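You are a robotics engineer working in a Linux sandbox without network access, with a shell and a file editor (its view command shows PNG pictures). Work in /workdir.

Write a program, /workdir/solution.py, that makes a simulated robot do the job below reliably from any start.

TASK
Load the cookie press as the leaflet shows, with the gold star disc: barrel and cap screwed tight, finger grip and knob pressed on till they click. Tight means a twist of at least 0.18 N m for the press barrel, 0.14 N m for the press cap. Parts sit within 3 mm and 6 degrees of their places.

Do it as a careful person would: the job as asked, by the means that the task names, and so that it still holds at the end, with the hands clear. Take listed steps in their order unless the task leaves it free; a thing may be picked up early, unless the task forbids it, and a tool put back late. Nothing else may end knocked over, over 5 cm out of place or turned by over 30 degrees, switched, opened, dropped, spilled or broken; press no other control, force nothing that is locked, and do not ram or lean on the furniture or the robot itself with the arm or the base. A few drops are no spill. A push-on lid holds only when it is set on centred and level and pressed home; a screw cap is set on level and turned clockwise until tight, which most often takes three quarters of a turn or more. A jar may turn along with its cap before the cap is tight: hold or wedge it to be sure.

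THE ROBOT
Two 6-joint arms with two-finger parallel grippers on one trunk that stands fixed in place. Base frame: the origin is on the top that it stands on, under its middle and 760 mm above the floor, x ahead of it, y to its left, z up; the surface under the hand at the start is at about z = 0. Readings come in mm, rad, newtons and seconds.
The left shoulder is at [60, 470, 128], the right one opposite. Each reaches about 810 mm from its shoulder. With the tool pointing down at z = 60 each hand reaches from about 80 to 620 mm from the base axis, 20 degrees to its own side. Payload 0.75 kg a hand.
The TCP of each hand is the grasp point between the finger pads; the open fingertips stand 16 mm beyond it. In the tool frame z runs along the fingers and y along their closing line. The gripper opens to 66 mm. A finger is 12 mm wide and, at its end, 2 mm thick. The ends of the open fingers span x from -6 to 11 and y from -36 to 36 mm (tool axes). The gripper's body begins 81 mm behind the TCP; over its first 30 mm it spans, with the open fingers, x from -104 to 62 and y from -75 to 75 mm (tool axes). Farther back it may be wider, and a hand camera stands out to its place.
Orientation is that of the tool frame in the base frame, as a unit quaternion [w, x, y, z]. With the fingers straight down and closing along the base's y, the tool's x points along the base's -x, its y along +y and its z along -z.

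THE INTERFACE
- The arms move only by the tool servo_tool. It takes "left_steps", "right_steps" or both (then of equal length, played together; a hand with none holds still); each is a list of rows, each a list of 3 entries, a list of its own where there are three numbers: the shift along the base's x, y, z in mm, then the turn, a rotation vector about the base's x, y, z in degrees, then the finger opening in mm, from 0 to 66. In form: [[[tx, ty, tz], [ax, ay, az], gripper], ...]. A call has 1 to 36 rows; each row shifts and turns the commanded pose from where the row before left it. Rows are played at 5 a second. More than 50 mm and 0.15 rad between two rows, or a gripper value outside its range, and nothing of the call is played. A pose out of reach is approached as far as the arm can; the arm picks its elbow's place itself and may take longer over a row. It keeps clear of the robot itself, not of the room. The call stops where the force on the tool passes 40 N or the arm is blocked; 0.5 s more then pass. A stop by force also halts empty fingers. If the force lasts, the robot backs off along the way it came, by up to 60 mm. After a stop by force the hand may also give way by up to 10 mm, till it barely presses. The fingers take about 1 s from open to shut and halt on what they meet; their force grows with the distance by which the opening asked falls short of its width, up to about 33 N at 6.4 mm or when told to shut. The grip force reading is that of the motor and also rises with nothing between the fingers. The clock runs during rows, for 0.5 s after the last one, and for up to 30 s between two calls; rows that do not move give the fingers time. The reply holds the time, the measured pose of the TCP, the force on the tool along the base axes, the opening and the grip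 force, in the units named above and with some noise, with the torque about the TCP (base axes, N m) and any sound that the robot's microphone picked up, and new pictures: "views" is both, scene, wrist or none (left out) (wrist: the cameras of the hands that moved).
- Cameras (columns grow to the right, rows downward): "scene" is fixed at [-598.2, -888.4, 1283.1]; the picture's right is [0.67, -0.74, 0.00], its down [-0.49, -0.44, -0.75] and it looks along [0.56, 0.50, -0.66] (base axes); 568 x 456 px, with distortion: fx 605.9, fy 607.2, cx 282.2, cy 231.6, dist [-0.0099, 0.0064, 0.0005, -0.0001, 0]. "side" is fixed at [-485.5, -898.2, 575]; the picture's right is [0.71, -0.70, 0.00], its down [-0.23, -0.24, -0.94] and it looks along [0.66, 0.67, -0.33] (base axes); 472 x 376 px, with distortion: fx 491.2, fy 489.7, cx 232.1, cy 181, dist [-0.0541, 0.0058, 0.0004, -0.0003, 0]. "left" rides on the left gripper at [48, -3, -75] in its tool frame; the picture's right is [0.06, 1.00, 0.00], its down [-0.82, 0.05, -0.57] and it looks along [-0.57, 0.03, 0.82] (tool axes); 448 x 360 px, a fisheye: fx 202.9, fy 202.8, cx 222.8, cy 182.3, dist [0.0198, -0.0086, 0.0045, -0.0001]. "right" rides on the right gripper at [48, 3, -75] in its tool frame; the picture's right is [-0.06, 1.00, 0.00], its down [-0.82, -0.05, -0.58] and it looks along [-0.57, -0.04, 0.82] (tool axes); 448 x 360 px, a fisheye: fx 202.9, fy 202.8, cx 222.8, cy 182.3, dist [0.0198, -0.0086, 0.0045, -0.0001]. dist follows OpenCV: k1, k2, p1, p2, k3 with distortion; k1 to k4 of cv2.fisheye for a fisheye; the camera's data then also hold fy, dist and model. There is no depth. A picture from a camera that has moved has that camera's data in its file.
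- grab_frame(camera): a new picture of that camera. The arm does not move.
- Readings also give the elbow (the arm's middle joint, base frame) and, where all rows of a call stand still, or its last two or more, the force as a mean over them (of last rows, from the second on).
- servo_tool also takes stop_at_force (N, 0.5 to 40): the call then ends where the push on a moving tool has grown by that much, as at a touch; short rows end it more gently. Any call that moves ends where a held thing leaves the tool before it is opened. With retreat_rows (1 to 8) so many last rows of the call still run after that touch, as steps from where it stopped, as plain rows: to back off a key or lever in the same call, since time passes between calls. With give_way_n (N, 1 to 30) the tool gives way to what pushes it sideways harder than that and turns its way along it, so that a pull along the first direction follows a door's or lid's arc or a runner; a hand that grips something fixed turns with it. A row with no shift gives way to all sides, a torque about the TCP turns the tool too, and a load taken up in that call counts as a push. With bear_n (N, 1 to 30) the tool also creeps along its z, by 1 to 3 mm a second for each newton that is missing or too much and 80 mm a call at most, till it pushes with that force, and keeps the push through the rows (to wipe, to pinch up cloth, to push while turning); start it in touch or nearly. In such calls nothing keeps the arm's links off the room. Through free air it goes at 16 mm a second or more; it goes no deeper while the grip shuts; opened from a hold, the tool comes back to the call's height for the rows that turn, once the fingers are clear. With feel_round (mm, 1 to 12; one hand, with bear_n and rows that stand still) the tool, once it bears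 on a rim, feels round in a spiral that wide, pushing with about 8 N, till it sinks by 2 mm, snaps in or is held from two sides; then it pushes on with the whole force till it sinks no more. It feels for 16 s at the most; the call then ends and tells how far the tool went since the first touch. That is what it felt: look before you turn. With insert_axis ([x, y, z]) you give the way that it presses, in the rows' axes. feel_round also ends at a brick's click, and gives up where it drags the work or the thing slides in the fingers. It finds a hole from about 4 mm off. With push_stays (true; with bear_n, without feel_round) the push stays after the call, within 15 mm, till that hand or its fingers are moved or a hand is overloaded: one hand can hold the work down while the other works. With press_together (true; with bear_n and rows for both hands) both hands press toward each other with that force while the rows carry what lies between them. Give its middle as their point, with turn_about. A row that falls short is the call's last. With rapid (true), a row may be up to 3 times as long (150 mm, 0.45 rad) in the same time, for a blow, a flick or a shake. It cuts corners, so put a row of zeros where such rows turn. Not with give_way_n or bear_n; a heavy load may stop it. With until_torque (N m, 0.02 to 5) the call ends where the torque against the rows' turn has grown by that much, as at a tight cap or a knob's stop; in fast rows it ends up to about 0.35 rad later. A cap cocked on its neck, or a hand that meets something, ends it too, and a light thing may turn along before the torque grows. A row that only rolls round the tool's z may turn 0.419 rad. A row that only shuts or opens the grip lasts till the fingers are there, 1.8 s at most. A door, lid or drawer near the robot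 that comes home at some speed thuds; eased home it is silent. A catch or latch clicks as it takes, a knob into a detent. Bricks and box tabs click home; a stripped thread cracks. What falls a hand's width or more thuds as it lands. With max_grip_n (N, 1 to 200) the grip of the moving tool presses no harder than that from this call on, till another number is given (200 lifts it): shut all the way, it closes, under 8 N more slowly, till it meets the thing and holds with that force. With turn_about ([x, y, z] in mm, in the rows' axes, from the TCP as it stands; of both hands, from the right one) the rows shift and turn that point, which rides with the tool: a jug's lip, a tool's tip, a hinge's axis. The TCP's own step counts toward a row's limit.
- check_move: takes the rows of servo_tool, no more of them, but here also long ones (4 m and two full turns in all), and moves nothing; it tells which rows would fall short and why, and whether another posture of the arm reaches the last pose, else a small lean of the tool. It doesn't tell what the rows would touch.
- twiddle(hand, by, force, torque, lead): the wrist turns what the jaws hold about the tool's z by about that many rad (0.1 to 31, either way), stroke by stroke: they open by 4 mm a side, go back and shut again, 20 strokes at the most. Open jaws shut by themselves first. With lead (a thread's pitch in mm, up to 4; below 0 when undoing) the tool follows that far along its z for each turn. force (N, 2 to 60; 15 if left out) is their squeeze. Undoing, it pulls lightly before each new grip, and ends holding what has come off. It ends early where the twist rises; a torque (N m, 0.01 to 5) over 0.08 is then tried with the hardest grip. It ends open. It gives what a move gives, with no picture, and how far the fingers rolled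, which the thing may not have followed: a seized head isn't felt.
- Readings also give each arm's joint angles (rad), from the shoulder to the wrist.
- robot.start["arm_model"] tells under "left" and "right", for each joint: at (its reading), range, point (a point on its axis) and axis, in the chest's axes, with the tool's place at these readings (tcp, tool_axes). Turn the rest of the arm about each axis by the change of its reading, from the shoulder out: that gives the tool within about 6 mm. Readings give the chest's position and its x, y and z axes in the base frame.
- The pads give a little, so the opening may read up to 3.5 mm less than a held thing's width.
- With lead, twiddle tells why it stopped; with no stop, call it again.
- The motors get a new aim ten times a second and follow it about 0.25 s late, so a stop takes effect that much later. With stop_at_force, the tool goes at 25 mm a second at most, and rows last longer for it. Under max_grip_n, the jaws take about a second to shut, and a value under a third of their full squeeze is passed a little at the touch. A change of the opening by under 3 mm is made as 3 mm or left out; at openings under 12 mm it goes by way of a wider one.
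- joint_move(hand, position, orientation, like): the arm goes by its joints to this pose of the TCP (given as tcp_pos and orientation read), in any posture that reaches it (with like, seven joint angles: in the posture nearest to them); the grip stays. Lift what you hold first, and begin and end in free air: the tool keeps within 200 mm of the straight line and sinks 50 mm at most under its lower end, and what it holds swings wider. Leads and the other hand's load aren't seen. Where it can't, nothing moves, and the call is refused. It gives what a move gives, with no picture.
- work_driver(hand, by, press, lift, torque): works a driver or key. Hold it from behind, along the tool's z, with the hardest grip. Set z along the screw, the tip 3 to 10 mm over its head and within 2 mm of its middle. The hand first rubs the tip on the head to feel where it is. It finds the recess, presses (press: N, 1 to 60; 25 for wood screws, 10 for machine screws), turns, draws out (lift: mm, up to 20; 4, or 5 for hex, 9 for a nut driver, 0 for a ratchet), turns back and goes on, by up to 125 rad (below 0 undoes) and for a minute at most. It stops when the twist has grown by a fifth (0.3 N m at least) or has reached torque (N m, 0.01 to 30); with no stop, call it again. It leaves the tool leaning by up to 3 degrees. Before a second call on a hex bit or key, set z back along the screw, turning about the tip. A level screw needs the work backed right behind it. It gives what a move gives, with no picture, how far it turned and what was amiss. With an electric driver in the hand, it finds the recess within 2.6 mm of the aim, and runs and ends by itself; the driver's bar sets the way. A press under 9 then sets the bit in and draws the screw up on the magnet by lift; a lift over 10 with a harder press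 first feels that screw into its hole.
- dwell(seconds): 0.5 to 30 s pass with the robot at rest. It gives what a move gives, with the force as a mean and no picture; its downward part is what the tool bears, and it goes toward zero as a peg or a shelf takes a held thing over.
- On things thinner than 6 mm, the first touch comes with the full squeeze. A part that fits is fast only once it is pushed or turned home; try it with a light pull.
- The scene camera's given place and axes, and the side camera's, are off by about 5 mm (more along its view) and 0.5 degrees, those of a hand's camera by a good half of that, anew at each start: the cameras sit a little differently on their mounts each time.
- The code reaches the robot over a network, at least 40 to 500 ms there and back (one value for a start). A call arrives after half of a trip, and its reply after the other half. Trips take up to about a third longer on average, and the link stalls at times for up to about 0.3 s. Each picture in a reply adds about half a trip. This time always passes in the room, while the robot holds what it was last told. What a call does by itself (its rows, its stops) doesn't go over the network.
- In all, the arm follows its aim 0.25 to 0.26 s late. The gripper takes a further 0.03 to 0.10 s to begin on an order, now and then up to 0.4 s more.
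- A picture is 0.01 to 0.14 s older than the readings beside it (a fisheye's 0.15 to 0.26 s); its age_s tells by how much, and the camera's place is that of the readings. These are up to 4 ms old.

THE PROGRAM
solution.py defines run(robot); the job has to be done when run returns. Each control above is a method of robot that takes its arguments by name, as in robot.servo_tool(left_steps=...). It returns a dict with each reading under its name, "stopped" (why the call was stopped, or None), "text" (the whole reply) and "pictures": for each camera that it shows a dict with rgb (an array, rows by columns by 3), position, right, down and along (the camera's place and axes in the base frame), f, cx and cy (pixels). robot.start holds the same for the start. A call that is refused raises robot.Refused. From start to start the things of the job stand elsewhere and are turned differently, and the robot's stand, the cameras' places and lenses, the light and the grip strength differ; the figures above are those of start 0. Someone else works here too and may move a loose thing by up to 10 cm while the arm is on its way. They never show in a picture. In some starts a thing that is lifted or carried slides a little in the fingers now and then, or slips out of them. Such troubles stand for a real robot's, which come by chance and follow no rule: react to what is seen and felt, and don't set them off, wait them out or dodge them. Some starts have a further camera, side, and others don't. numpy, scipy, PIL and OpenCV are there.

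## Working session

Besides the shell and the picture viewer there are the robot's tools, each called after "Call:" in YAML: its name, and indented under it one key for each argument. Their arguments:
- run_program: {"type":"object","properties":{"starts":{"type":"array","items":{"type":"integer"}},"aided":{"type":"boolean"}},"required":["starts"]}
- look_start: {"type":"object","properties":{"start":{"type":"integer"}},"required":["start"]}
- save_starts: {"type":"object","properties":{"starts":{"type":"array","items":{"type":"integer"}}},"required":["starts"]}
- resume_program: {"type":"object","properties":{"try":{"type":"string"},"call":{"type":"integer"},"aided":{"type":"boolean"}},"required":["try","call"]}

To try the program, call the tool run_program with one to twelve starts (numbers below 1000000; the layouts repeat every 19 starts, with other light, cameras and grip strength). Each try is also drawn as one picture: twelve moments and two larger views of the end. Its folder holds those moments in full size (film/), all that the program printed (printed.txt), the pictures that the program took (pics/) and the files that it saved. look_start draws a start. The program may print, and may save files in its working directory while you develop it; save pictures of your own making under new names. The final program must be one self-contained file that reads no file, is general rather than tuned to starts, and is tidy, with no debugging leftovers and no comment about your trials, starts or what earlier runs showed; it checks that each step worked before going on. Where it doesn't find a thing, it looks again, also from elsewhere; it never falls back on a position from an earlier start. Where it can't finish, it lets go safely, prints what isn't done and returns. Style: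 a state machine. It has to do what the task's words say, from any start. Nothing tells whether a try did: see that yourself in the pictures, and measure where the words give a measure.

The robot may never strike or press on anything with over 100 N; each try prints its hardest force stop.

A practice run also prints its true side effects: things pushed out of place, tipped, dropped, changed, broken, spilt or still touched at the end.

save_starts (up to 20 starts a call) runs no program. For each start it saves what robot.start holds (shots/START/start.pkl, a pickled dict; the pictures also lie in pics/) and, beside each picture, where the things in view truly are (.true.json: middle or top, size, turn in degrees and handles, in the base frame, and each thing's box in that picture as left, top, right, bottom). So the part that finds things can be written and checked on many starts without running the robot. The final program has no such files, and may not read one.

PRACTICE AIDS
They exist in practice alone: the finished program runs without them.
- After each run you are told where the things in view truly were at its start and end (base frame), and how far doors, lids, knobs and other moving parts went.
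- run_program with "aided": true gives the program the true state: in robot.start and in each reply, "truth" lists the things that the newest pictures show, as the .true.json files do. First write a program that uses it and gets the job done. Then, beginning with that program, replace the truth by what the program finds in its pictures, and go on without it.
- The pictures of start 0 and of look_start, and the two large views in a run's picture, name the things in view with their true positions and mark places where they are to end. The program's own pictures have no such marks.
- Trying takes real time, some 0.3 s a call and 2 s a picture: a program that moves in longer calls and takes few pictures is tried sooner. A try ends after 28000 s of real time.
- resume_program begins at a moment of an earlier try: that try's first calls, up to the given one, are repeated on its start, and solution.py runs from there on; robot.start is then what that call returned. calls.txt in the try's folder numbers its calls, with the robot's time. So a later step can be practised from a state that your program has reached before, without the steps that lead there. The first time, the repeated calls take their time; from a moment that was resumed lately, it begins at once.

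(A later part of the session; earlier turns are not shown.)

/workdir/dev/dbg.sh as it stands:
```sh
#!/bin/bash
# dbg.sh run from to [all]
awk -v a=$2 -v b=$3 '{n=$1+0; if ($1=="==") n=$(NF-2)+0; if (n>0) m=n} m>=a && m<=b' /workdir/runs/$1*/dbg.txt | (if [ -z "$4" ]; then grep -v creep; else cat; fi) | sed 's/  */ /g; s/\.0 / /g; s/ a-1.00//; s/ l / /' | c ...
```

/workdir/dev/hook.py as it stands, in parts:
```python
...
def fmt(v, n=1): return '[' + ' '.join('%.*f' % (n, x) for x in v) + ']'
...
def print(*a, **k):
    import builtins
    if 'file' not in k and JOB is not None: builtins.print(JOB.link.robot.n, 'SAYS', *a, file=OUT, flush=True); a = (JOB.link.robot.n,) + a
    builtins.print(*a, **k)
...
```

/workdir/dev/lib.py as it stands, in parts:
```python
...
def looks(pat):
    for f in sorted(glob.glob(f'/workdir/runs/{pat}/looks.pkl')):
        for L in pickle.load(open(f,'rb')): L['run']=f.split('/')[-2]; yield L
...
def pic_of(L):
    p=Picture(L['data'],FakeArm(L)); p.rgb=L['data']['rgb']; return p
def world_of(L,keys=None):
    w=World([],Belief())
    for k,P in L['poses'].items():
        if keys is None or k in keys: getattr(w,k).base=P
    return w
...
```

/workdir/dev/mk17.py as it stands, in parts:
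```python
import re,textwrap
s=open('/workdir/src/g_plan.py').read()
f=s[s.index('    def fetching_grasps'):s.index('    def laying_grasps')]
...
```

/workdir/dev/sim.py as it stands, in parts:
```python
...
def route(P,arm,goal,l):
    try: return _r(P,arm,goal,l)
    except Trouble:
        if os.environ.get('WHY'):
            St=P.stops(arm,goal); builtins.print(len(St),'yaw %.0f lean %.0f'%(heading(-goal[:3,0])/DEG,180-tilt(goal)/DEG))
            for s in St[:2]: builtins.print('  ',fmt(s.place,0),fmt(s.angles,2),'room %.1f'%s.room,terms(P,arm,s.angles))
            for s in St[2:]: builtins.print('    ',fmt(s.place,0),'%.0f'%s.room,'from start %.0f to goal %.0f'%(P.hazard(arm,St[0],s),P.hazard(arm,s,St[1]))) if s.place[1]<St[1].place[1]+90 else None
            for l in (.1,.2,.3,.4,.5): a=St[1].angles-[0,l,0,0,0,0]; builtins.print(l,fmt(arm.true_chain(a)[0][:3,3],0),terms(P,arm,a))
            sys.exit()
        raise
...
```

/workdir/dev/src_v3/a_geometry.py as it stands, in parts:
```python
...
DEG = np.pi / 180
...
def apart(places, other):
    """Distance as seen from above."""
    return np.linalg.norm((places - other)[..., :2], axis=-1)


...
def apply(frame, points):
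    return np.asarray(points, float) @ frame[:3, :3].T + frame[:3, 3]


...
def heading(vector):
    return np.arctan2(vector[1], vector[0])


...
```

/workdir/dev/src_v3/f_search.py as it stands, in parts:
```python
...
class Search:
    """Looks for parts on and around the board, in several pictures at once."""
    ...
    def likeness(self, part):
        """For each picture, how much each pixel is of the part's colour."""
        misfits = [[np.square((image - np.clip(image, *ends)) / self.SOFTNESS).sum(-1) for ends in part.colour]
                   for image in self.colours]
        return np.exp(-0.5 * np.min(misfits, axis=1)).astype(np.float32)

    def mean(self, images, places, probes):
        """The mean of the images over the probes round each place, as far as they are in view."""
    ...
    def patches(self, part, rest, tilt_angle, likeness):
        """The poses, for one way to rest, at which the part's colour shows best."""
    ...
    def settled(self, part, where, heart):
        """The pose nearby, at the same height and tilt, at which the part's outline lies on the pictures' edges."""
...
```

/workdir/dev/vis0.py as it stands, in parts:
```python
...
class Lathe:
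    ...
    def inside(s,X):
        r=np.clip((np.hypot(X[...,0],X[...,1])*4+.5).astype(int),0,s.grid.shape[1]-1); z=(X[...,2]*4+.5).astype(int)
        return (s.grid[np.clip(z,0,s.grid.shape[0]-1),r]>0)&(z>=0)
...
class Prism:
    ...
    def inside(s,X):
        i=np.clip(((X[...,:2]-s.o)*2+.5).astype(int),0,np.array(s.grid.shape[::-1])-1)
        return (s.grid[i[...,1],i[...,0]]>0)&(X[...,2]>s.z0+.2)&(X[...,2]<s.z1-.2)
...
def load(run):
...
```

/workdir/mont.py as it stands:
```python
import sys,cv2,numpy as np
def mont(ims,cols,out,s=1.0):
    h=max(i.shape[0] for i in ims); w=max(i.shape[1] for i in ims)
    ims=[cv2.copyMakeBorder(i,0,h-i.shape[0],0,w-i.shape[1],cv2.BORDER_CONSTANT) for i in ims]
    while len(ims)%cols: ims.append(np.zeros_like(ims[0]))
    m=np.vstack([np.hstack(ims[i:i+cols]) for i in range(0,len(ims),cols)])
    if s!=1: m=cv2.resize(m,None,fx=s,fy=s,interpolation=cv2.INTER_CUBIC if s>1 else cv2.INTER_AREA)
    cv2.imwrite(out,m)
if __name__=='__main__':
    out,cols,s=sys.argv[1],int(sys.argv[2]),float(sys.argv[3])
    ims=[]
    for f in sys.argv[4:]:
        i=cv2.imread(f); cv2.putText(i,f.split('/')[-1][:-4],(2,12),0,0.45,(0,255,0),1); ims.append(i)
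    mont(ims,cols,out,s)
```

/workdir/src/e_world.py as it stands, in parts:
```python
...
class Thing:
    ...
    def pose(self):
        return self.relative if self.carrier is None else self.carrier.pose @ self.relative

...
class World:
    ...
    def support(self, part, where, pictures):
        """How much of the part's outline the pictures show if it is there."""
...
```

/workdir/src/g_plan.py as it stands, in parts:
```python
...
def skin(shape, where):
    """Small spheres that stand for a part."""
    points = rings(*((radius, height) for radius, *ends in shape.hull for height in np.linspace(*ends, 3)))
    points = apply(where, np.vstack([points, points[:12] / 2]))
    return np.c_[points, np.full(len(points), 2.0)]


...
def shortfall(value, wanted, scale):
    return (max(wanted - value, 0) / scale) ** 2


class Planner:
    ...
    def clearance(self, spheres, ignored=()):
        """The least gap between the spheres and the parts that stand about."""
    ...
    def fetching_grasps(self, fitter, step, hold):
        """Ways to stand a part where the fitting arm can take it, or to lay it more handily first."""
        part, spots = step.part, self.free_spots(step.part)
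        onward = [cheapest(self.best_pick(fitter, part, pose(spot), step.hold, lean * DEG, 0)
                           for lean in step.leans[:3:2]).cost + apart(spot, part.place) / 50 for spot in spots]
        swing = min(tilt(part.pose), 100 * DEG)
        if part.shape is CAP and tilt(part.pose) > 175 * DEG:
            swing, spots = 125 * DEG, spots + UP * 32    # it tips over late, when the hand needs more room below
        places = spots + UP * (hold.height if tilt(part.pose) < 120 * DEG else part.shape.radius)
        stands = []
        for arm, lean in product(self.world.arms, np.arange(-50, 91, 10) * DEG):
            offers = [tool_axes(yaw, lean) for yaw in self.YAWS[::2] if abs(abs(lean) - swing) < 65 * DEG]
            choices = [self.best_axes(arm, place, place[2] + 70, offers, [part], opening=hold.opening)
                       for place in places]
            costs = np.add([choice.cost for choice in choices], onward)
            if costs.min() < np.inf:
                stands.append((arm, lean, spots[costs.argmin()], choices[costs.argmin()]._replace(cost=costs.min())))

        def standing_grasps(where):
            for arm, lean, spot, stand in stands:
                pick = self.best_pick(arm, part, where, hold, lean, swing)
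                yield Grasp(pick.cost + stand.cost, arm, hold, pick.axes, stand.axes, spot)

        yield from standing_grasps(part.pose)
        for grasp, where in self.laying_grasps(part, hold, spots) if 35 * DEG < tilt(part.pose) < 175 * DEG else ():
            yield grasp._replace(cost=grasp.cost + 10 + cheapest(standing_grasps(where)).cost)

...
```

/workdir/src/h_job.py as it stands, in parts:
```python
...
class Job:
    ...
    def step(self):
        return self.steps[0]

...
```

```bash
cd /workdir; cat > dev/rel.py <<'E'
import sys,pickle,re,numpy as np
for run in sys.argv[2:]:
    log=pickle.load(open('/workdir/runs/%s/log.pkl'%run,'rb')); txt=open('/workdir/runs/%s/dbg.txt'%run).read().split('\n')
    name={'cap':'press cap','grip':'finger grip','knob':'plunger knob'}[sys.argv[1]]
    T={i:t for i,(n,k,r) in enumerate(log) for t in r.get('truth',[]) if t['name']==name}
    st=[(l.split()[1],int(re.search(r'call (\d+)',l)[1]),i) for i,l in enumerate(txt) if l.startswith('==') and sys.argv[1] in l]
    for (s,c,i),(s2,c2,i2) in zip(st,st[1:]):
        if s=='STAND':
            b=max(j for j in T if j<=c2); a=min([j for j in T if j>c2],default=b)
            cr=[l for l in txt[i:i2] if 'creep' in l]
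            print(run,c,c2,'held',T[b]['tilt'],T[b]['centre'],'->',T[a]['tilt'],T[a]['centre'],'|',' '.join(cr[-1].split()[1:12]) if cr else '')
E
python3 dev/rel.py cap 029_start{119,121,124,128,130,133}; python3 dev/rel.py grip 029_start{119,121,124,128,130,133}
```

```text
029_start119 33 36 held 0 [154.0, -53.0, 26.0] -> 0 [154.0, -53.0, 26.0] | 
029_start119 71 89 held 177 [224.0, -39.0, 27.0] -> 180 [224.0, -40.0, 26.0] | r creep z 56.2 [-0.4 1.0 1.1] F [-0.6 -1.4 1.3]
029_start119 125 143 held 0 [213.0, -42.0, 26.0] -> 0 [213.0, -42.0, 26.0] | r creep z 61.1 [0.1 0.1 0.9] F [1.4 -0.6 0.5]
029_start121 39 59 held 180 [208.0, -70.0, 26.0] -> 180 [208.0, -70.0, 26.0] | r creep z 57.5 [0.1 0.3 0.3] F [0.8 -1.6 0.2]
029_start121 89 108 held 0 [197.0, -69.0, 26.0] -> 0 [197.0, -69.0, 26.0] | r creep z 62.4 [-0.1 -0.1 0.7] F [0.5 -4.1 2.2]
029_start124 34 57 held 147 [147.0, 44.0, 29.0] -> 147 [147.0, 44.0, 29.0] | l creep z 56.2 [0.3 -0.7 1.4] F [-2.1 3.1 0.9]
029_start124 92 109 held 180 [156.0, -14.0, 26.0] -> 180 [156.0, -14.0, 26.0] | r creep z 41.0 [-0.4 -0.2 -1.5] F [-0.3 0.8 8.0]
029_start124 139 160 held 32 [152.0, 37.0, 39.0] -> 32 [152.0, 37.0, 39.0] | l creep z 61.9 [0.2 0.0 -0.0] F [-1.5 1.3 1.3]
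029_start124 193 209 held 0 [153.0, -22.0, 26.0] -> 0 [153.0, -22.0, 26.0] | l creep z 39.5 [-0.4 -0.3 1.2] F [1.8 -4.4 6.5]
029_start124 239 260 held 160 [146.0, 36.0, 29.0] -> 160 [146.0, 36.0, 29.0] | l creep z 57.5 [-0.2 -0.5 -0.0] F [-2.9 3.3 0.7]
029_start124 292 308 held 180 [154.0, -19.0, 26.0] -> 180 [154.0, -19.0, 26.0] | r creep z 39.8 [-1.3 -1.4 -1.2] F [0.8 2.3 7.6]
029_start124 337 357 held 34 [167.0, 37.0, 40.0] -> 34 [167.0, 37.0, 40.0] | l creep z 61.3 [0.2 -0.3 0.3] F [-3.4 4.0 2.2]
029_start124 389 410 held 0 [129.0, -79.0, 26.0] -> 0 [129.0, -79.0, 26.0] | r creep z 38.6 [0.2 -0.6 -0.5] F [-0.5 -0.1 6.3]
029_start128 34 55 held 144 [144.0, 65.0, 30.0] -> 144 [144.0, 65.0, 30.0] | l creep z 57.0 [0.3 -0.4 0.5] F [-0.6 1.5 0.3]
029_start128 88 108 held 180 [155.0, 7.0, 26.0] -> 180 [155.0, 7.0, 26.0] | r creep z 40.8 [-0.4 0.2 -1.5] F [-0.3 -7.1 6.7]
029_start128 138 159 held 33 [164.0, 54.0, 39.0] -> 33 [164.0, 54.0, 39.0] | l creep z 61.7 [-0.3 -0.2 -0.2] F [-0.1 1.0 0.7]
029_start128 191 213 held 0 [122.0, -69.0, 26.0] -> 0 [122.0, -69.0, 26.0] | r creep z 38.8 [0.7 -0.9 -1.5] F [0.0 -0.2 6.2]
029_start128 246 274 held 180 [147.0, 53.0, 26.0] -> 180 [147.0, 53.0, 26.0] | l creep z 54.9 [0.2 -0.3 2.1] F [-2.8 3.9 1.6]
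029_start128 304 325 held 35 [148.0, 71.0, 40.0] -> 35 [148.0, 71.0, 40.0] | l creep z 60.9 [0.2 -0.3 2.1] F [-3.4 4.3 2.4]
029_start128 359 375 held 0 [131.0, 58.0, 26.0] -> 0 [131.0, 58.0, 26.0] | l creep z 39.7 [-0.3 0.4 -1.3] F [-0.9 1.0 6.8]
029_start130 36 52 held 180 [250.0, 25.0, 26.0] -> 180 [250.0, 25.0, 26.0] | r creep z 56.4 [0.2 0.1 1.7] F [-0.6 -3.8 1.4]
029_start130 81 104 held 35 [226.0, 72.0, 40.0] -> 35 [226.0, 72.0, 40.0] | l creep z 61.3 [0.3 0.0 0.2] F [-2.0 2.5 1.3]
029_start130 136 161 held 0 [187.0, -50.0, 26.0] -> 0 [187.0, -50.0, 26.0] | r creep z 34.8 [0.0 -1.5 -0.2] F [0.3 1.6 5.5]
029_start130 191 214 held 180 [248.0, 35.0, 26.0] -> 180 [248.0, 35.0, 26.0] | r creep z 57.6 [0.4 -0.4 0.7] F [-0.7 -0.3 2.2]
029_start130 244 247 held 140 [232.0, 51.0, 112.0] -> 140 [232.0, 51.0, 112.0] | 
029_start130 249 265 held 180 [248.0, 34.0, 26.0] -> 180 [248.0, 34.0, 26.0] | l creep z 39.6 [-0.0 0.3 -1.6] F [-1.7 -3.5 6.1]
029_start130 296 318 held 34 [222.0, 75.0, 40.0] -> 34 [222.0, 75.0, 40.0] | l creep z 60.6 [-0.3 0.5 1.1] F [-2.9 1.1 1.2]
029_start130 349 377 held 0 [180.0, -48.0, 26.0] -> 0 [180.0, -48.0, 26.0] | r creep z 33.6 [0.3 0.5 0.9] F [1.0 3.1 5.5]
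029_start133 33 52 held 180 [209.0, -59.0, 26.0] -> 180 [209.0, -59.0, 26.0] | r creep z 56.0 [0.2 0.8 1.6] F [0.2 -0.8 1.4]
029_start133 87 106 held 0 [207.0, -58.0, 26.0] -> 0 [207.0, -58.0, 26.0] | r creep z 61.1 [0.4 0.5 2.1] F [-0.4 -0.8 -0.1]
029_start133 139 158 held 180 [209.0, -67.0, 26.0] -> 180 [209.0, -67.0, 26.0] | r creep z 57.1 [0.7 0.4 0.5] F [-0.5 -2.6 1.7]
029_start133 191 211 held 0 [201.0, -61.0, 26.0] -> 0 [201.0, -61.0, 26.0] | r creep z 62.4 [0.3 -0.1 -0.5] F [-0.6 -0.1 1.0]
029_start119 173 200 held 42 [199.0, -11.0, 27.0] -> 42 [199.0, -11.0, 27.0] | r creep z 72.2 [0.6 -0.4 1.1] F [-3.3 -4.9 2.0]
029_start121 158 175 held 0 [234.0, -42.0, 18.0] -> 0 [234.0, -42.0, 18.0] | r creep z 73.5 [0.8 -0.9 0.5] F [-0.2 0.1 2.4]
029_start124 441 463 held 180 [240.0, 38.0, 18.0] -> 180 [240.0, 38.0, 18.0] | l creep z 72.6 [0.3 -0.2 0.8] F [0.0 3.6 1.6]
029_start128 406 429 held 0 [198.0, 179.0, 18.0] -> 0 [198.0, 179.0, 18.0] | l creep z 73.5 [-0.8 -0.9 0.8] F [0.7 0.6 1.6]
029_start130 407 429 held 90 [283.0, 69.0, 28.0] -> 90 [283.0, 70.0, 28.0] | l creep z 74.1 [0.2 0.4 -0.5] F [-1.2 2.9 1.1]
029_start133 241 266 held 0 [89.0, -123.0, 18.0] -> 0 [89.0, -123.0, 18.0] | r creep z 72.9 [-0.5 0.4 0.4] F [-0.2 -1.7 2.4]
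```

```bash
cd /workdir && ls runs/029_start133/ov | sort -n | awk -F. '$1>266 && $1<305' | tr '\n' ' '; python3 - <<'E'
import cv2,glob,numpy as np
fs=sorted([f for f in glob.glob('/workdir/runs/029_start133/ov/*.jpg') if 266<int(f.split('/')[-1][:-4])<305],key=lambda f:int(f.split('/')[-1][:-4]))
fs=fs[:4]+fs[-6:-4]+fs[-3:]
ims=[cv2.putText(cv2.resize(cv2.imread(f),(560,450)),f.split('/')[-1],(5,20),0,.7,(0,0,255),2) for f in fs]
cv2.imwrite('/workdir/dev/m.jpg',np.vstack([np.hstack(ims[i:i+3]) for i in (0,3,6)]))
E
```

```text
272.jpg 274.jpg 276.jpg 278.jpg 280.jpg 282.jpg 284.jpg 287.jpg 289.jpg 291.jpg 297.jpg 299.jpg 301.jpg 303.jpg 
```

View /workdir/dev/m.jpg

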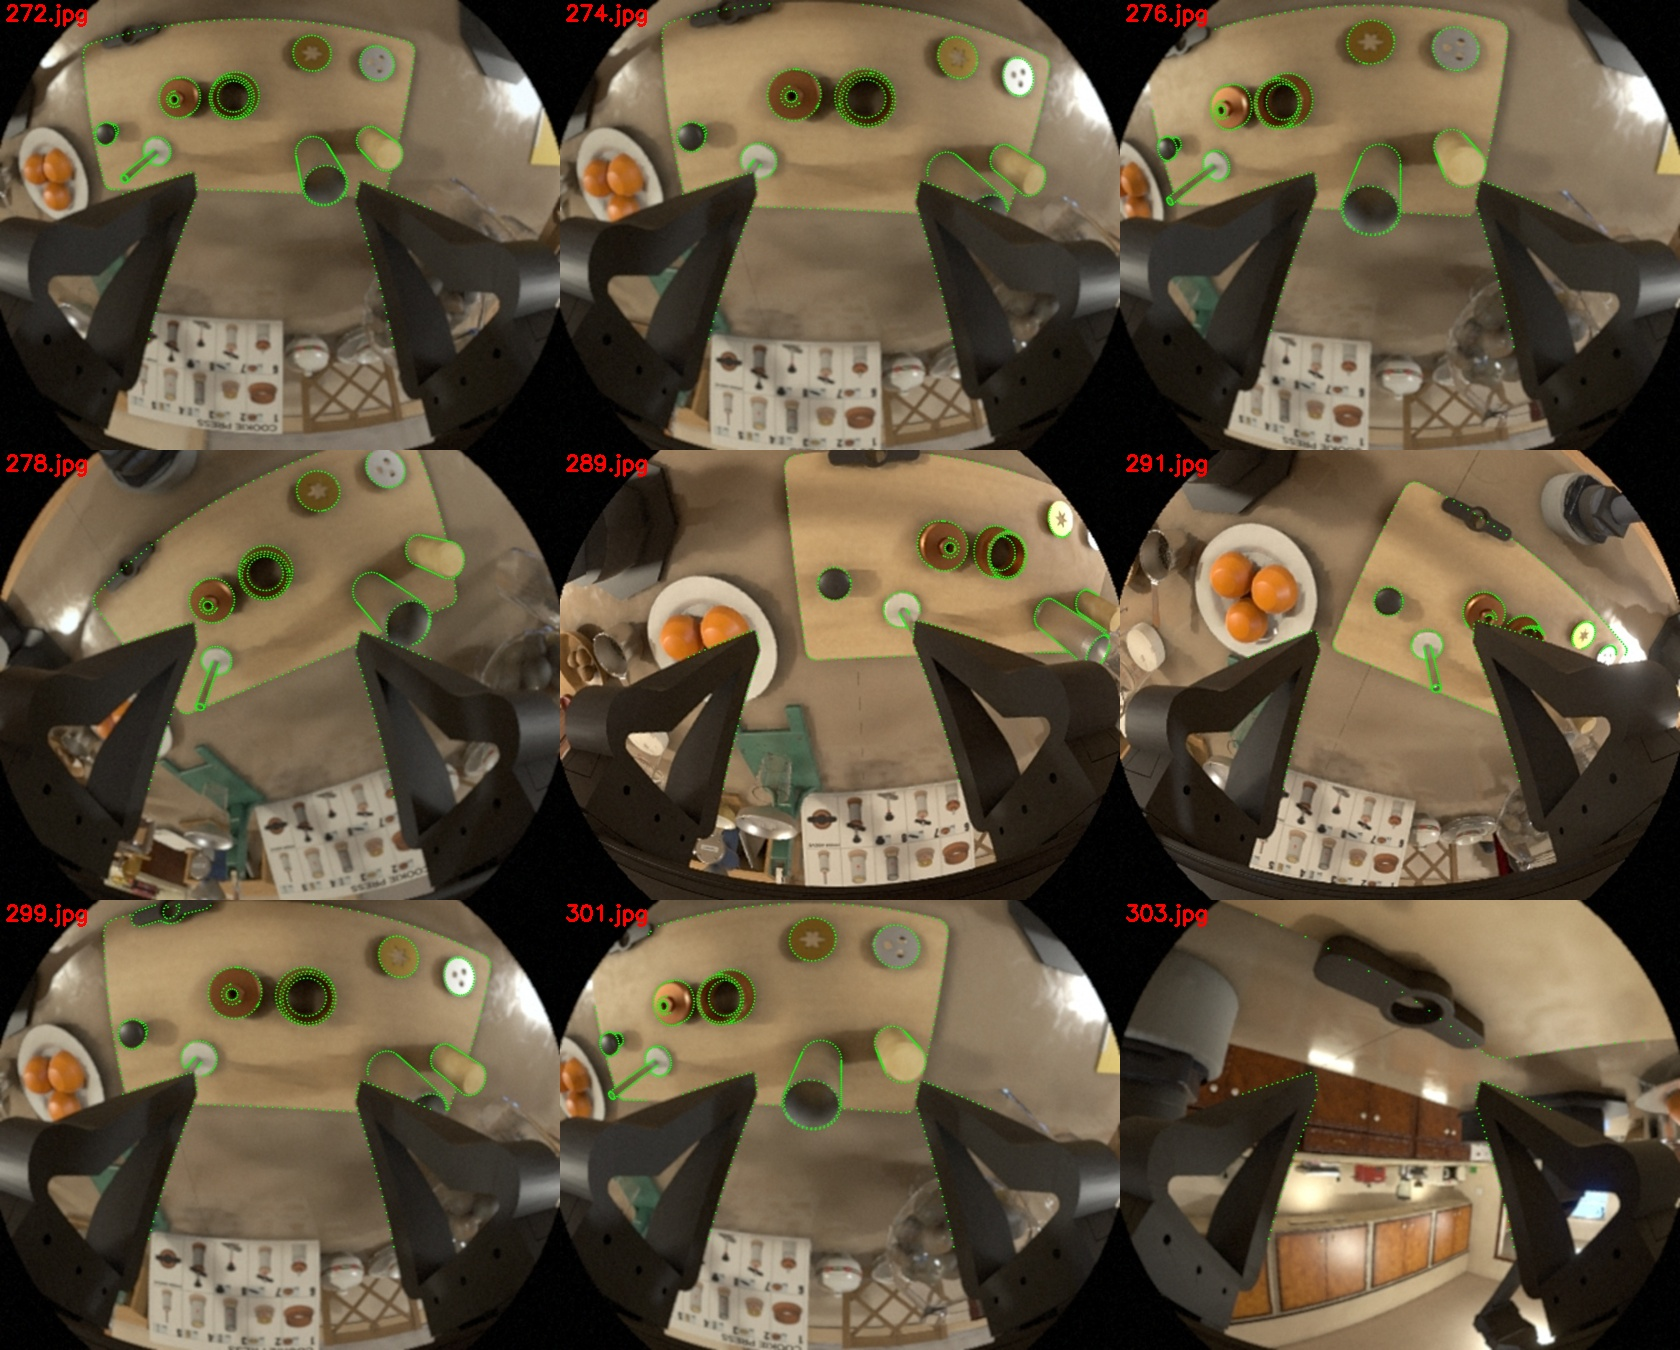

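```bash
cd /workdir/dev && cat lib.py | head -40; ls -t t*.py | head -5; ls ../runs/029_start133/ck | sort -n | tail -22 | tr '\n' ' '; grep -l "Search(" t*.py | tail -3
```

```text
import glob, pickle, sys
sys.path.insert(0, '/workdir')
exec(''.join(open(f).read() for f in sorted(glob.glob('/workdir/src/*.py'))))
np.set_printoptions(suppress=True, linewidth=220, precision=2)
def getlog(run): return pickle.load(open(f'/workdir/runs/{run}/log.pkl', 'rb'))
class Stub:
    def __init__(s, start): s.start = start
def plot(panels, out, w=1600, h=170):
    ims=[]
    for ys in panels:
        im=np.full((h,w,3),255,'u1'); lo=min(np.min(y) for y in ys); hi=max(np.max(y) for y in ys)+1e-9
        for y,c in zip(ys,[(200,0,0),(0,0,220),(0,150,0),(0,0,0)]):
            P=np.c_[np.linspace(50,w-5,len(y)),h-6-(np.array(y)-lo)/(hi-lo)*(h-12)].astype('i4'); cv2.polylines(im,[P],False,c,1,cv2.LINE_AA)
            for p in P: cv2.circle(im,tuple(p),2,c,-1)
        cv2.putText(im,'%.3g'%hi,(0,12),0,.45,(0,0,0)); cv2.putText(im,'%.3g'%lo,(0,h-4),0,.45,(0,0,0)); im[-1]=128; ims.append(im)
    cv2.imwrite(out,np.vstack(ims))
NAMES={'baking board':'board','cookie press foot':'foot','star disc':'star','clover disc':'clover','press barrel':'barrel','dough log':'dough','press plunger':'plunger','press cap':'cap','finger grip':'grip','plunger knob':'knob'}
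def truthof(log):
    T={}
    for n,k,r in log:
        for t in r.get('truth',[]):
            if t['name'] in NAMES: T.setdefault(NAMES[t['name']],t)
    return T
def setup(log):
    link=Link(Stub(log[0][2])); b=Belief(); link.arms=[Arm(link,s,b) for s in('left','right')]; return link,World(link,b)
def pictures(log,link):
    for n,k,r in log[1:]:
        if 'left_tcp_pos' in r:
            link.reading=r
            for a in link.arms: a.update()
        if n=='grab_frame':
            d=r['pictures'][k['camera']]; p=Picture(d); p.rgb=d['rgb']; yield p,link.arms[k['camera']=='right']
def overlay(w,p,arm,s=2):
    p.mask_fingers(arm.camera_in_tool,arm.width); rgb=(255*(p.rgb[...,::-1]/255.)**.8); rgb[~p.clear]=rgb[~p.clear]*.7+[60,0,0]
    im=cv2.resize(rgb.astype('u1'),None,fx=s,fy=s,interpolation=cv2.INTER_CUBIC); C=inverse(arm.camera)
    pts=[w.outline(t,p,arm)[:,:3] for t in [w.board]+w.parts if t.known]+[apply(arm.pose,finger_outline(sd,arm.width)[:,:3]) for sd in(-1,1)]
    for u in p.project(apply(C,np.vstack(pts))): cv2.circle(im,tuple(np.round(((u+.5)*s-.5)*16).astype(int)),12,(0,255,0),-1,cv2.LINE_AA,4)
    return im
from mont import mont
def put_truth(w,T,sig=3):
t42.py
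t41.py
t40.py
t39.py
t38.py
215_SURVEY.pkl 225_PLAN.pkl 226_PICK.pkl 241_STAND.pkl 266_RECOVER.pkl 270_SURVEY.pkl 292_RECOVER.pkl 295_SURVEY.pkl 303_RECOVER.pkl 306_SURVEY.pkl 328_RECOVER.pkl 331_SURVEY.pkl 339_RECOVER.pkl 342_SURVEY.pkl 364_RECOVER.pkl 367_SURVEY.pkl 375_RECOVER.pkl 378_SURVEY.pkl 400_RECOVER.pkl 403_SURVEY.pkl 411_RECOVER.pkl 414_FINISH.pkl t29.py
t30.py
t37.py
```

```bash
cd /workdir/dev && sed -n 40,80p lib.py; cat t37.py | head -50
```

```text
def put_truth(w,T,sig=3):
    b=T['board']; B=pose([b['centre'][0],b['centre'][1],0],turn(UP*b['yaw']*DEG)); M=w.board.pose
    if abs(wrapped(difference(M,B)[5]))>2: B=B@pose(axes=turn(UP*np.pi))
    for k,t in T.items():
        if k!='board': th=getattr(w,k); th.put(M@inverse(B)@pose([t['centre'][0],t['centre'][1],th.rest],turn(UP*t['yaw']*DEG)),spread(sig,.1,.05,2*(k=='grip')))
def joint_log(log, side='left'):
    link,w=setup(log); a=link.arms[side=='right']; cmd=a.chain(a.angles)[0]; aim=a.angles.copy(); out=[]
    for i,(n,k,r) in enumerate(log):
        if n!='servo_tool': continue
        link.reading=r; a.update()
        if side+'_steps' not in k: continue
        for sh,tu,g in k[side+'_steps']:
            cmd=pose(cmd[:3,3]+sh,turn(np.array(tu)*DEG)@cmd[:3,:3]); aim=a.solve(cmd,aim,a.chain)
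        J=a.jacobian(a.angles); J[:3]/=1000
        tau=J.T@np.r_[r[side+'_ft_force'],r[side+'_wrist_torque']]
        out.append((i,aim.copy(),a.angles.copy(),tau,len(k[side+'_steps'])))
    return out
exec(open('/workdir/dev/hook.py').read())
Dev = Job
def load_ck(run, name):
    u=_U(open(f'/workdir/runs/{run}/ck/{name}.pkl','rb')); u.robot=None; return u.load()
def first_call(run):
    s=open(f'/workdir/runs/{run}/solution.py').read().rsplit('RESUME = ',1)[1].strip()
    return 0 if s=='None' else int(s.split('/')[1].split('_')[0])
def rgb_of(log,i): return list(log[i][2]['pictures'].values())[0]['rgb']
def looks(pat):
    for f in sorted(glob.glob(f'/workdir/runs/{pat}/looks.pkl')):
        for L in pickle.load(open(f,'rb')): L['run']=f.split('/')[-2]; yield L
SH=dict(foot=FOOT,star=DISC,clover=DISC,barrel=BARREL,dough=DOUGH,plunger=PLUNGER,cap=CAP,grip=GRIP,knob=KNOB)
class FakeArm:
    held=None
    def __init__(s,L): s.camera=L['camera']; s.pose=L['tool']; s.width=L['width']
def pic_of(L):
    p=Picture(L['data'],FakeArm(L)); p.rgb=L['data']['rgb']; return p
def world_of(L,keys=None):
    w=World([],Belief())
    for k,P in L['poses'].items():
        if keys is None or k in keys: getattr(w,k).base=P
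    return w
KEY={'foot':'foot','star disc':'star','other disc':'clover','barrel':'barrel','dough':'dough','plunger':'plunger','cap':'cap','finger grip':'grip','knob':'knob'}
from insp import *
rows=[]
for i in map(int,sys.argv[1:]):
    c=C[i]; w,part,T,tc=case(c); Ls=c['far'][-3:]+c['close']; pics=[pic_of(L) for L in Ls]; S=Search(w,pics); lk=S.likeness(part); row=[]
    for p,l,col in zip(pics,lk,S.colours):
        u=p.project(tc); x,y=np.clip(u.astype(int),0,[447,359])
        print(i,fmt(u,0),'shows',p.shows(u),'colour',fmt(col[max(y-2,0):y+3,max(x-2,0):x+3].mean((0,1)),2),'like %.2f'%l[y,x],'hidden',w.hidden(np.r_[tc,np.zeros(7)][None],p,part))
        im=(255*(p.rgb[...,::-1]/255.)**.8); im=np.hstack([cv2.getRectSubPix(im.astype('u1'),(96,96),(float(x),float(y))),cv2.getRectSubPix((np.dstack([l]*3)*255).astype('u1'),(96,96),(float(x),float(y)))]); row.append(cv2.resize(im,None,fx=2,fy=2))
    rows.append(np.hstack(row))
cv2.imwrite('/workdir/v/a.png',np.vstack(rows))
```

```bash
cd /workdir/dev && cat insp.py; cat > t43.py <<'E'
import sys
from lib import *
run,key=sys.argv[1:3]; calls=list(map(int,sys.argv[3:]))
Ls=[L for L in looks(run) if L['call'] in calls]
w=world_of(Ls[-1]); part=getattr(w,key); T=Ls[-1]['true'][key]; print(T['centre'],T['tilt'],T['yaw'], 'foot',Ls[-1]['true']['foot']['centre'],fmt(w.foot.place))
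part.base=None; part.lost_at=np.array(T['centre'])+[10,10,0]
for sub in (Ls,Ls[-1:]):
    pics=[pic_of(L) for L in sub]; S=Search(w,pics,45); lk=S.likeness(part)
    for rest in part.rests:
        for d in rest.tilts:
            for colour,where in list(S.patches(part,rest,d*DEG,lk))[:3]:
                wh=S.settled(part,where,apply(where,rest.inside.mean(0)))
                print(len(sub),d,'colour %.2f'%colour,fmt(where[:3,3],0),fmt(wh[:3,3],0),'yaw %.0f'%(heading(wh[:3,0])/DEG),'support %.2f'%w.support(part,wh,pics),fmt([w.support(part,wh,[p]) for p in pics],2))
    if len(sub)>1: cv2.imwrite('m.jpg',np.vstack([np.hstack([p.rgb[...,::-1] for p in pics]),np.hstack([np.dstack([l*255]*3).astype('u1') for l in lk])]))
E
OMP_NUM_THREADS=1 python3 t43.py 029_start133 grip 297 299 301 303
```

```text
from lib import *
import time,os
C=pickle.load(open('/workdir/dev/insp.pkl','rb'))
sel=os.environ.get('K')
def case(c):
    k=c['k']; T=c['true'][k]; b=c['true']['board']; w=world_of(dict(poses=c['poses'])); part=getattr(w,k)
    B=pose([b['centre'][0],b['centre'][1],0],turn(UP*b['yaw']*DEG)); M=w.board.pose
    if abs(wrapped(difference(M,B)[5]))>2: B=B@pose(axes=turn(UP*np.pi))
    tc=apply(M@inverse(B),T['centre']); part.base=None; part.lost_at=tc+[10,10,0]
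    return w,part,T,tc
if __name__=='__main__':
  for i,c in [ic for ic in enumerate(C) if not sel or ic[1]['k'] in sel][int(sys.argv[1])::int(sys.argv[2])]:
    w,part,T,tc=case(c); out=[]
    for Ls in [c['far'][-3:]+c['close']]:
        pics=[pic_of(L) for L in Ls]; t0=time.time()
        try: offers=sorted(Search(w,pics,30+part.shape.height).offers(part),key=lambda o:-o.score)
        except ValueError: offers=[]
        def right(o): return np.linalg.norm((apply(o.where,UP*part.shape.height/2)-tc)[:2])<10 and abs(tilt(o.where)/DEG-T['tilt'])<15
        def show(o): return 'none' if o is None else '%.2f(s%.2f/%.2f t%d d%d)'%(o.score,w.support(part,o.where,pics),w.support(part,o.where,pics[-1:]),tilt(o.where)/DEG+.5,np.linalg.norm((apply(o.where,UP*part.shape.height/2)-tc)[:2]))
        g=next((o for o in offers if right(o)),None); bad=next((o for o in offers if not right(o)),None)
        out.append(('   ' if offers and right(offers[0]) and offers[0].score>.43 else 'XX ')+show(g)+' vs '+show(bad))
    print(i,c['run'][9:],c['call'],c['k'],'t%d'%T['tilt'],' | '.join(out),'%.0fs'%(time.time()-t0),flush=True)
[89.0, -123.0, 18.0] 0 -92.0 foot [213.0, 17.0, 26.0] [204.0 13.1 12.0]
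4 0 colour 0.54 [79 -107 12] [82 -109 12] yaw 81 support 0.32 [0.37 0.36 0.68 0.22]
4 0 colour 0.54 [79 -107 12] [82 -109 12] yaw -96 support 0.29 [0.36 0.43 0.71 0.16]
4 0 colour 0.43 [58 -108 0] [53 -112 0] yaw -78 support 0.20 [0.17 0.00 0.00 0.21]
4 180 colour 0.55 [78 -111 23] [81 -109 23] yaw -98 support 0.32 [0.32 0.46 0.59 0.23]
4 180 colour 0.55 [78 -111 23] [81 -109 23] yaw 82 support 0.32 [0.32 0.46 0.59 0.23]
4 180 colour 0.39 [54 -108 11] [53 -105 11] yaw -59 support 0.24 [0.22 0.34 0.00 0.22]
1 0 colour 0.63 [63 -133 0] [64 -137 0] yaw -93 support 0.57 [0.57]
1 0 colour 0.63 [63 -133 0] [64 -137 0] yaw 87 support 0.58 [0.58]
1 0 colour 0.55 [81 -120 12] [81 -120 12] yaw -93 support 0.32 [0.32]
1 180 colour 0.60 [76 -127 23] [80 -127 23] yaw 87 support 0.60 [0.60]
1 180 colour 0.60 [76 -127 23] [80 -127 23] yaw -93 support 0.60 [0.60]
1 180 colour 0.48 [58 -112 11] [53 -113 11] yaw -98 support 0.30 [0.30]
```

```bash
cd /workdir && python3 - <<'E'
import sys; sys.path.insert(0,'/workdir/dev')
from sub import sub
sub('src/g_plan.py','''                           for lean in step.leans[:3:2]).cost + apart(spot, part.place) / 50 for spot in spots]
''','''                           for lean in step.leans[:3:2]).cost + apart(spot, part.place) / 50 +
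                  shortfall(self.clearance(skin(part.shape, pose(spot)), [part]), 35, 6) for spot in spots]
''')
E
./build.sh e11; cd dev; export OMP_NUM_THREADS=1; (DROP=cap timeout 550 python3 sim.py 19 38 2 > a.txt &  DROP=cap timeout 550 python3 sim.py 20 38 2 > b.txt; wait); cat a.txt b.txt | cut -c1-220; dev=; /workdir/dev/dbg.sh 029_start130 244 248 all | cut -c1-200
```

```text
2130 solution.py
19 10s DROP [182 -101] t180 out-93 fetch? left inf right 24 STAND-right t55>0@[267 -110] c24 cap:2/r17 
21 16s DROP [130 -105] t90 out-9 fetch? left 24 right 9 STAND-right t0>0@[200 -94] c9 cap:0/r19 
23 57s DROP [136 -29] t90 out-40 fetch? left 22 right 25 STAND-left t90>90@[289 285] c22 fetch? left 5 right inf t0>0@[289 285] c5 cap:0/r20 
25 45s DROP [217 -19] t143 out-92 fetch? left 22 right 25 STAND-left t143>143@[235 257] c22 fetch? left 7 right inf t43>0@[293 283] c7 cap:0/r20 
27 42s DROP [149 20] t90 out-53 fetch? left 20 right 21 STAND-left t90>90@[187 275] c20 fetch? left 5 right inf t0>0@[242 306] c5 cap:0/r23 
33 47s DROP [92 -32] t90 out-24 fetch? left 25 right 30 STAND-left t90>90@[212 258] c25 fetch? left 7 right inf t0>0@[272 277] c7 cap:0/r16 
35 10s DROP [204 15] t180 out-73 fetch? left 21 right 18 STAND-right t55>0@[307 -19] c18 cap:0/r18 
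20 30s DROP [153 -49] t143 out-34 fetch? left 24 right 28 STAND-left t143>143@[258 192] c24 fetch? left 8 right inf t43>0@[268 254] c8 cap:0/r22 
22 15s DROP [155 -43] t180 out-68 fetch? left inf right 21 STAND-right t55>0@[262 233] c21 cap:0/r20 
24 30s DROP [109 -34] t143 out-9 fetch? left 33 right 30 STAND-right t143>143@[270 -95] c30 fetch? left 32 right 12 t43>0@[168 -97] c12 cap:0/r16 
26 9s DROP [149 -70] t180 out-58 fetch? left inf right 24 STAND-right t55>0@[165 -126] c24 cap:2/r21 
28 35s DROP [220 -80] t90 out-98 fetch? left 28 right 23 STAND-right t90>90@[188 -67] c23 fetch? left 17 right 11 t0>0@[188 -67] c11 cap:0/r25 
30 55s DROP [111 17] t143 out-35 fetch? left 39 right 42 STAND-left t143>143@[228 272] c39 fetch? left 7 right inf t43>0@[289 289] c7 cap:0/r17 
32 42s DROP [135 -35] t143 out-32 fetch? left 28 right 32 STAND-left t143>143@[242 239] c28 fetch? left 9 right inf t43>0@[302 239] c9 cap:0/r17 
244 look cap [242.3 35.7 63.1] t179.3 a0.92 (true [247 37 35] y-73 t179) barrel [337.6 213.6 12.2] t0 a0.71 (true [343 214 12] y-96 t0) rel [10.4 -0.2 3.4 -40.6 0.9]
== STAND cap t 431 call 244 cpu 112
246 look cap [241.5 35 112.5] t179.3 a0.99 (true [246 37 85] y-74 t179) barrel [337.6 213.7 12.2] t0 a0.83 (true [343 214 12] y-96 t0) rel [10.4 -0.2 3.4 -40.6 0.9]
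247 SAYS Setback: the left arm fell short.
== RECOVER cap t 437 call 247 cpu 113
248 grip 0 force 32.5 F [-1.2 4.4 -1.3] Tz -0.03 w 56.8 
```

```bash
cd /workdir && python3 - <<'E'
import pickle
log=pickle.load(open('runs/029_start130/log.pkl','rb'))
print(log[247][2]['text'][:1200]); print(len(log[247][1]['left_steps']))
E
```

```text
time: 437.0
left_tcp_pos: [229.4, 39.2, 118.0]
left_orientation: [-0.285, 0.918, 0.267, 0.064]
left_ft_force: [-1.3, 3.4, -0.1]
left_wrist_torque: [-0.18, -0.1, -0.03]
left_gripper_width: 56.8
left_gripper_force: 32.9
left_joint angles: [1.257, 0.89, 0.0, 0.639, -0.173, 2.185, -1.377]
left_elbow: [143.9, 212.9, 271.3]
left hand out of reach, approached as far as the arm can: row 10 (row 10: joint 5 at its end (1 is at the shoulder); short by 2.0 mm and 0.087 rad)
right_tcp_pos: [270.0, -396.9, 239.2]
right_orientation: [-0.013, -0.001, 1.0, 0.023]
right_ft_force: [0.0, 0.7, 1.2]
right_wrist_torque: [-0.08, 0.11, 0.0]
right_gripper_width: 66.0
right_gripper_force: 0.1
right_joint angles: [0.288, -0.443, 0.0, 1.967, 0.052, 1.63, 0.29]
right_elbow: [-12.0, -491.0, 425.0]
left joints allow a turn about the tool's z of: [1.571, -4.363]
chest position: [-0.0, -0.0, 128.0]
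chest axes: [[1.0, 0.0, 0.0], [0.0, 1.0, 0.0], [0.0, 0.0, 1.0]]
31
```

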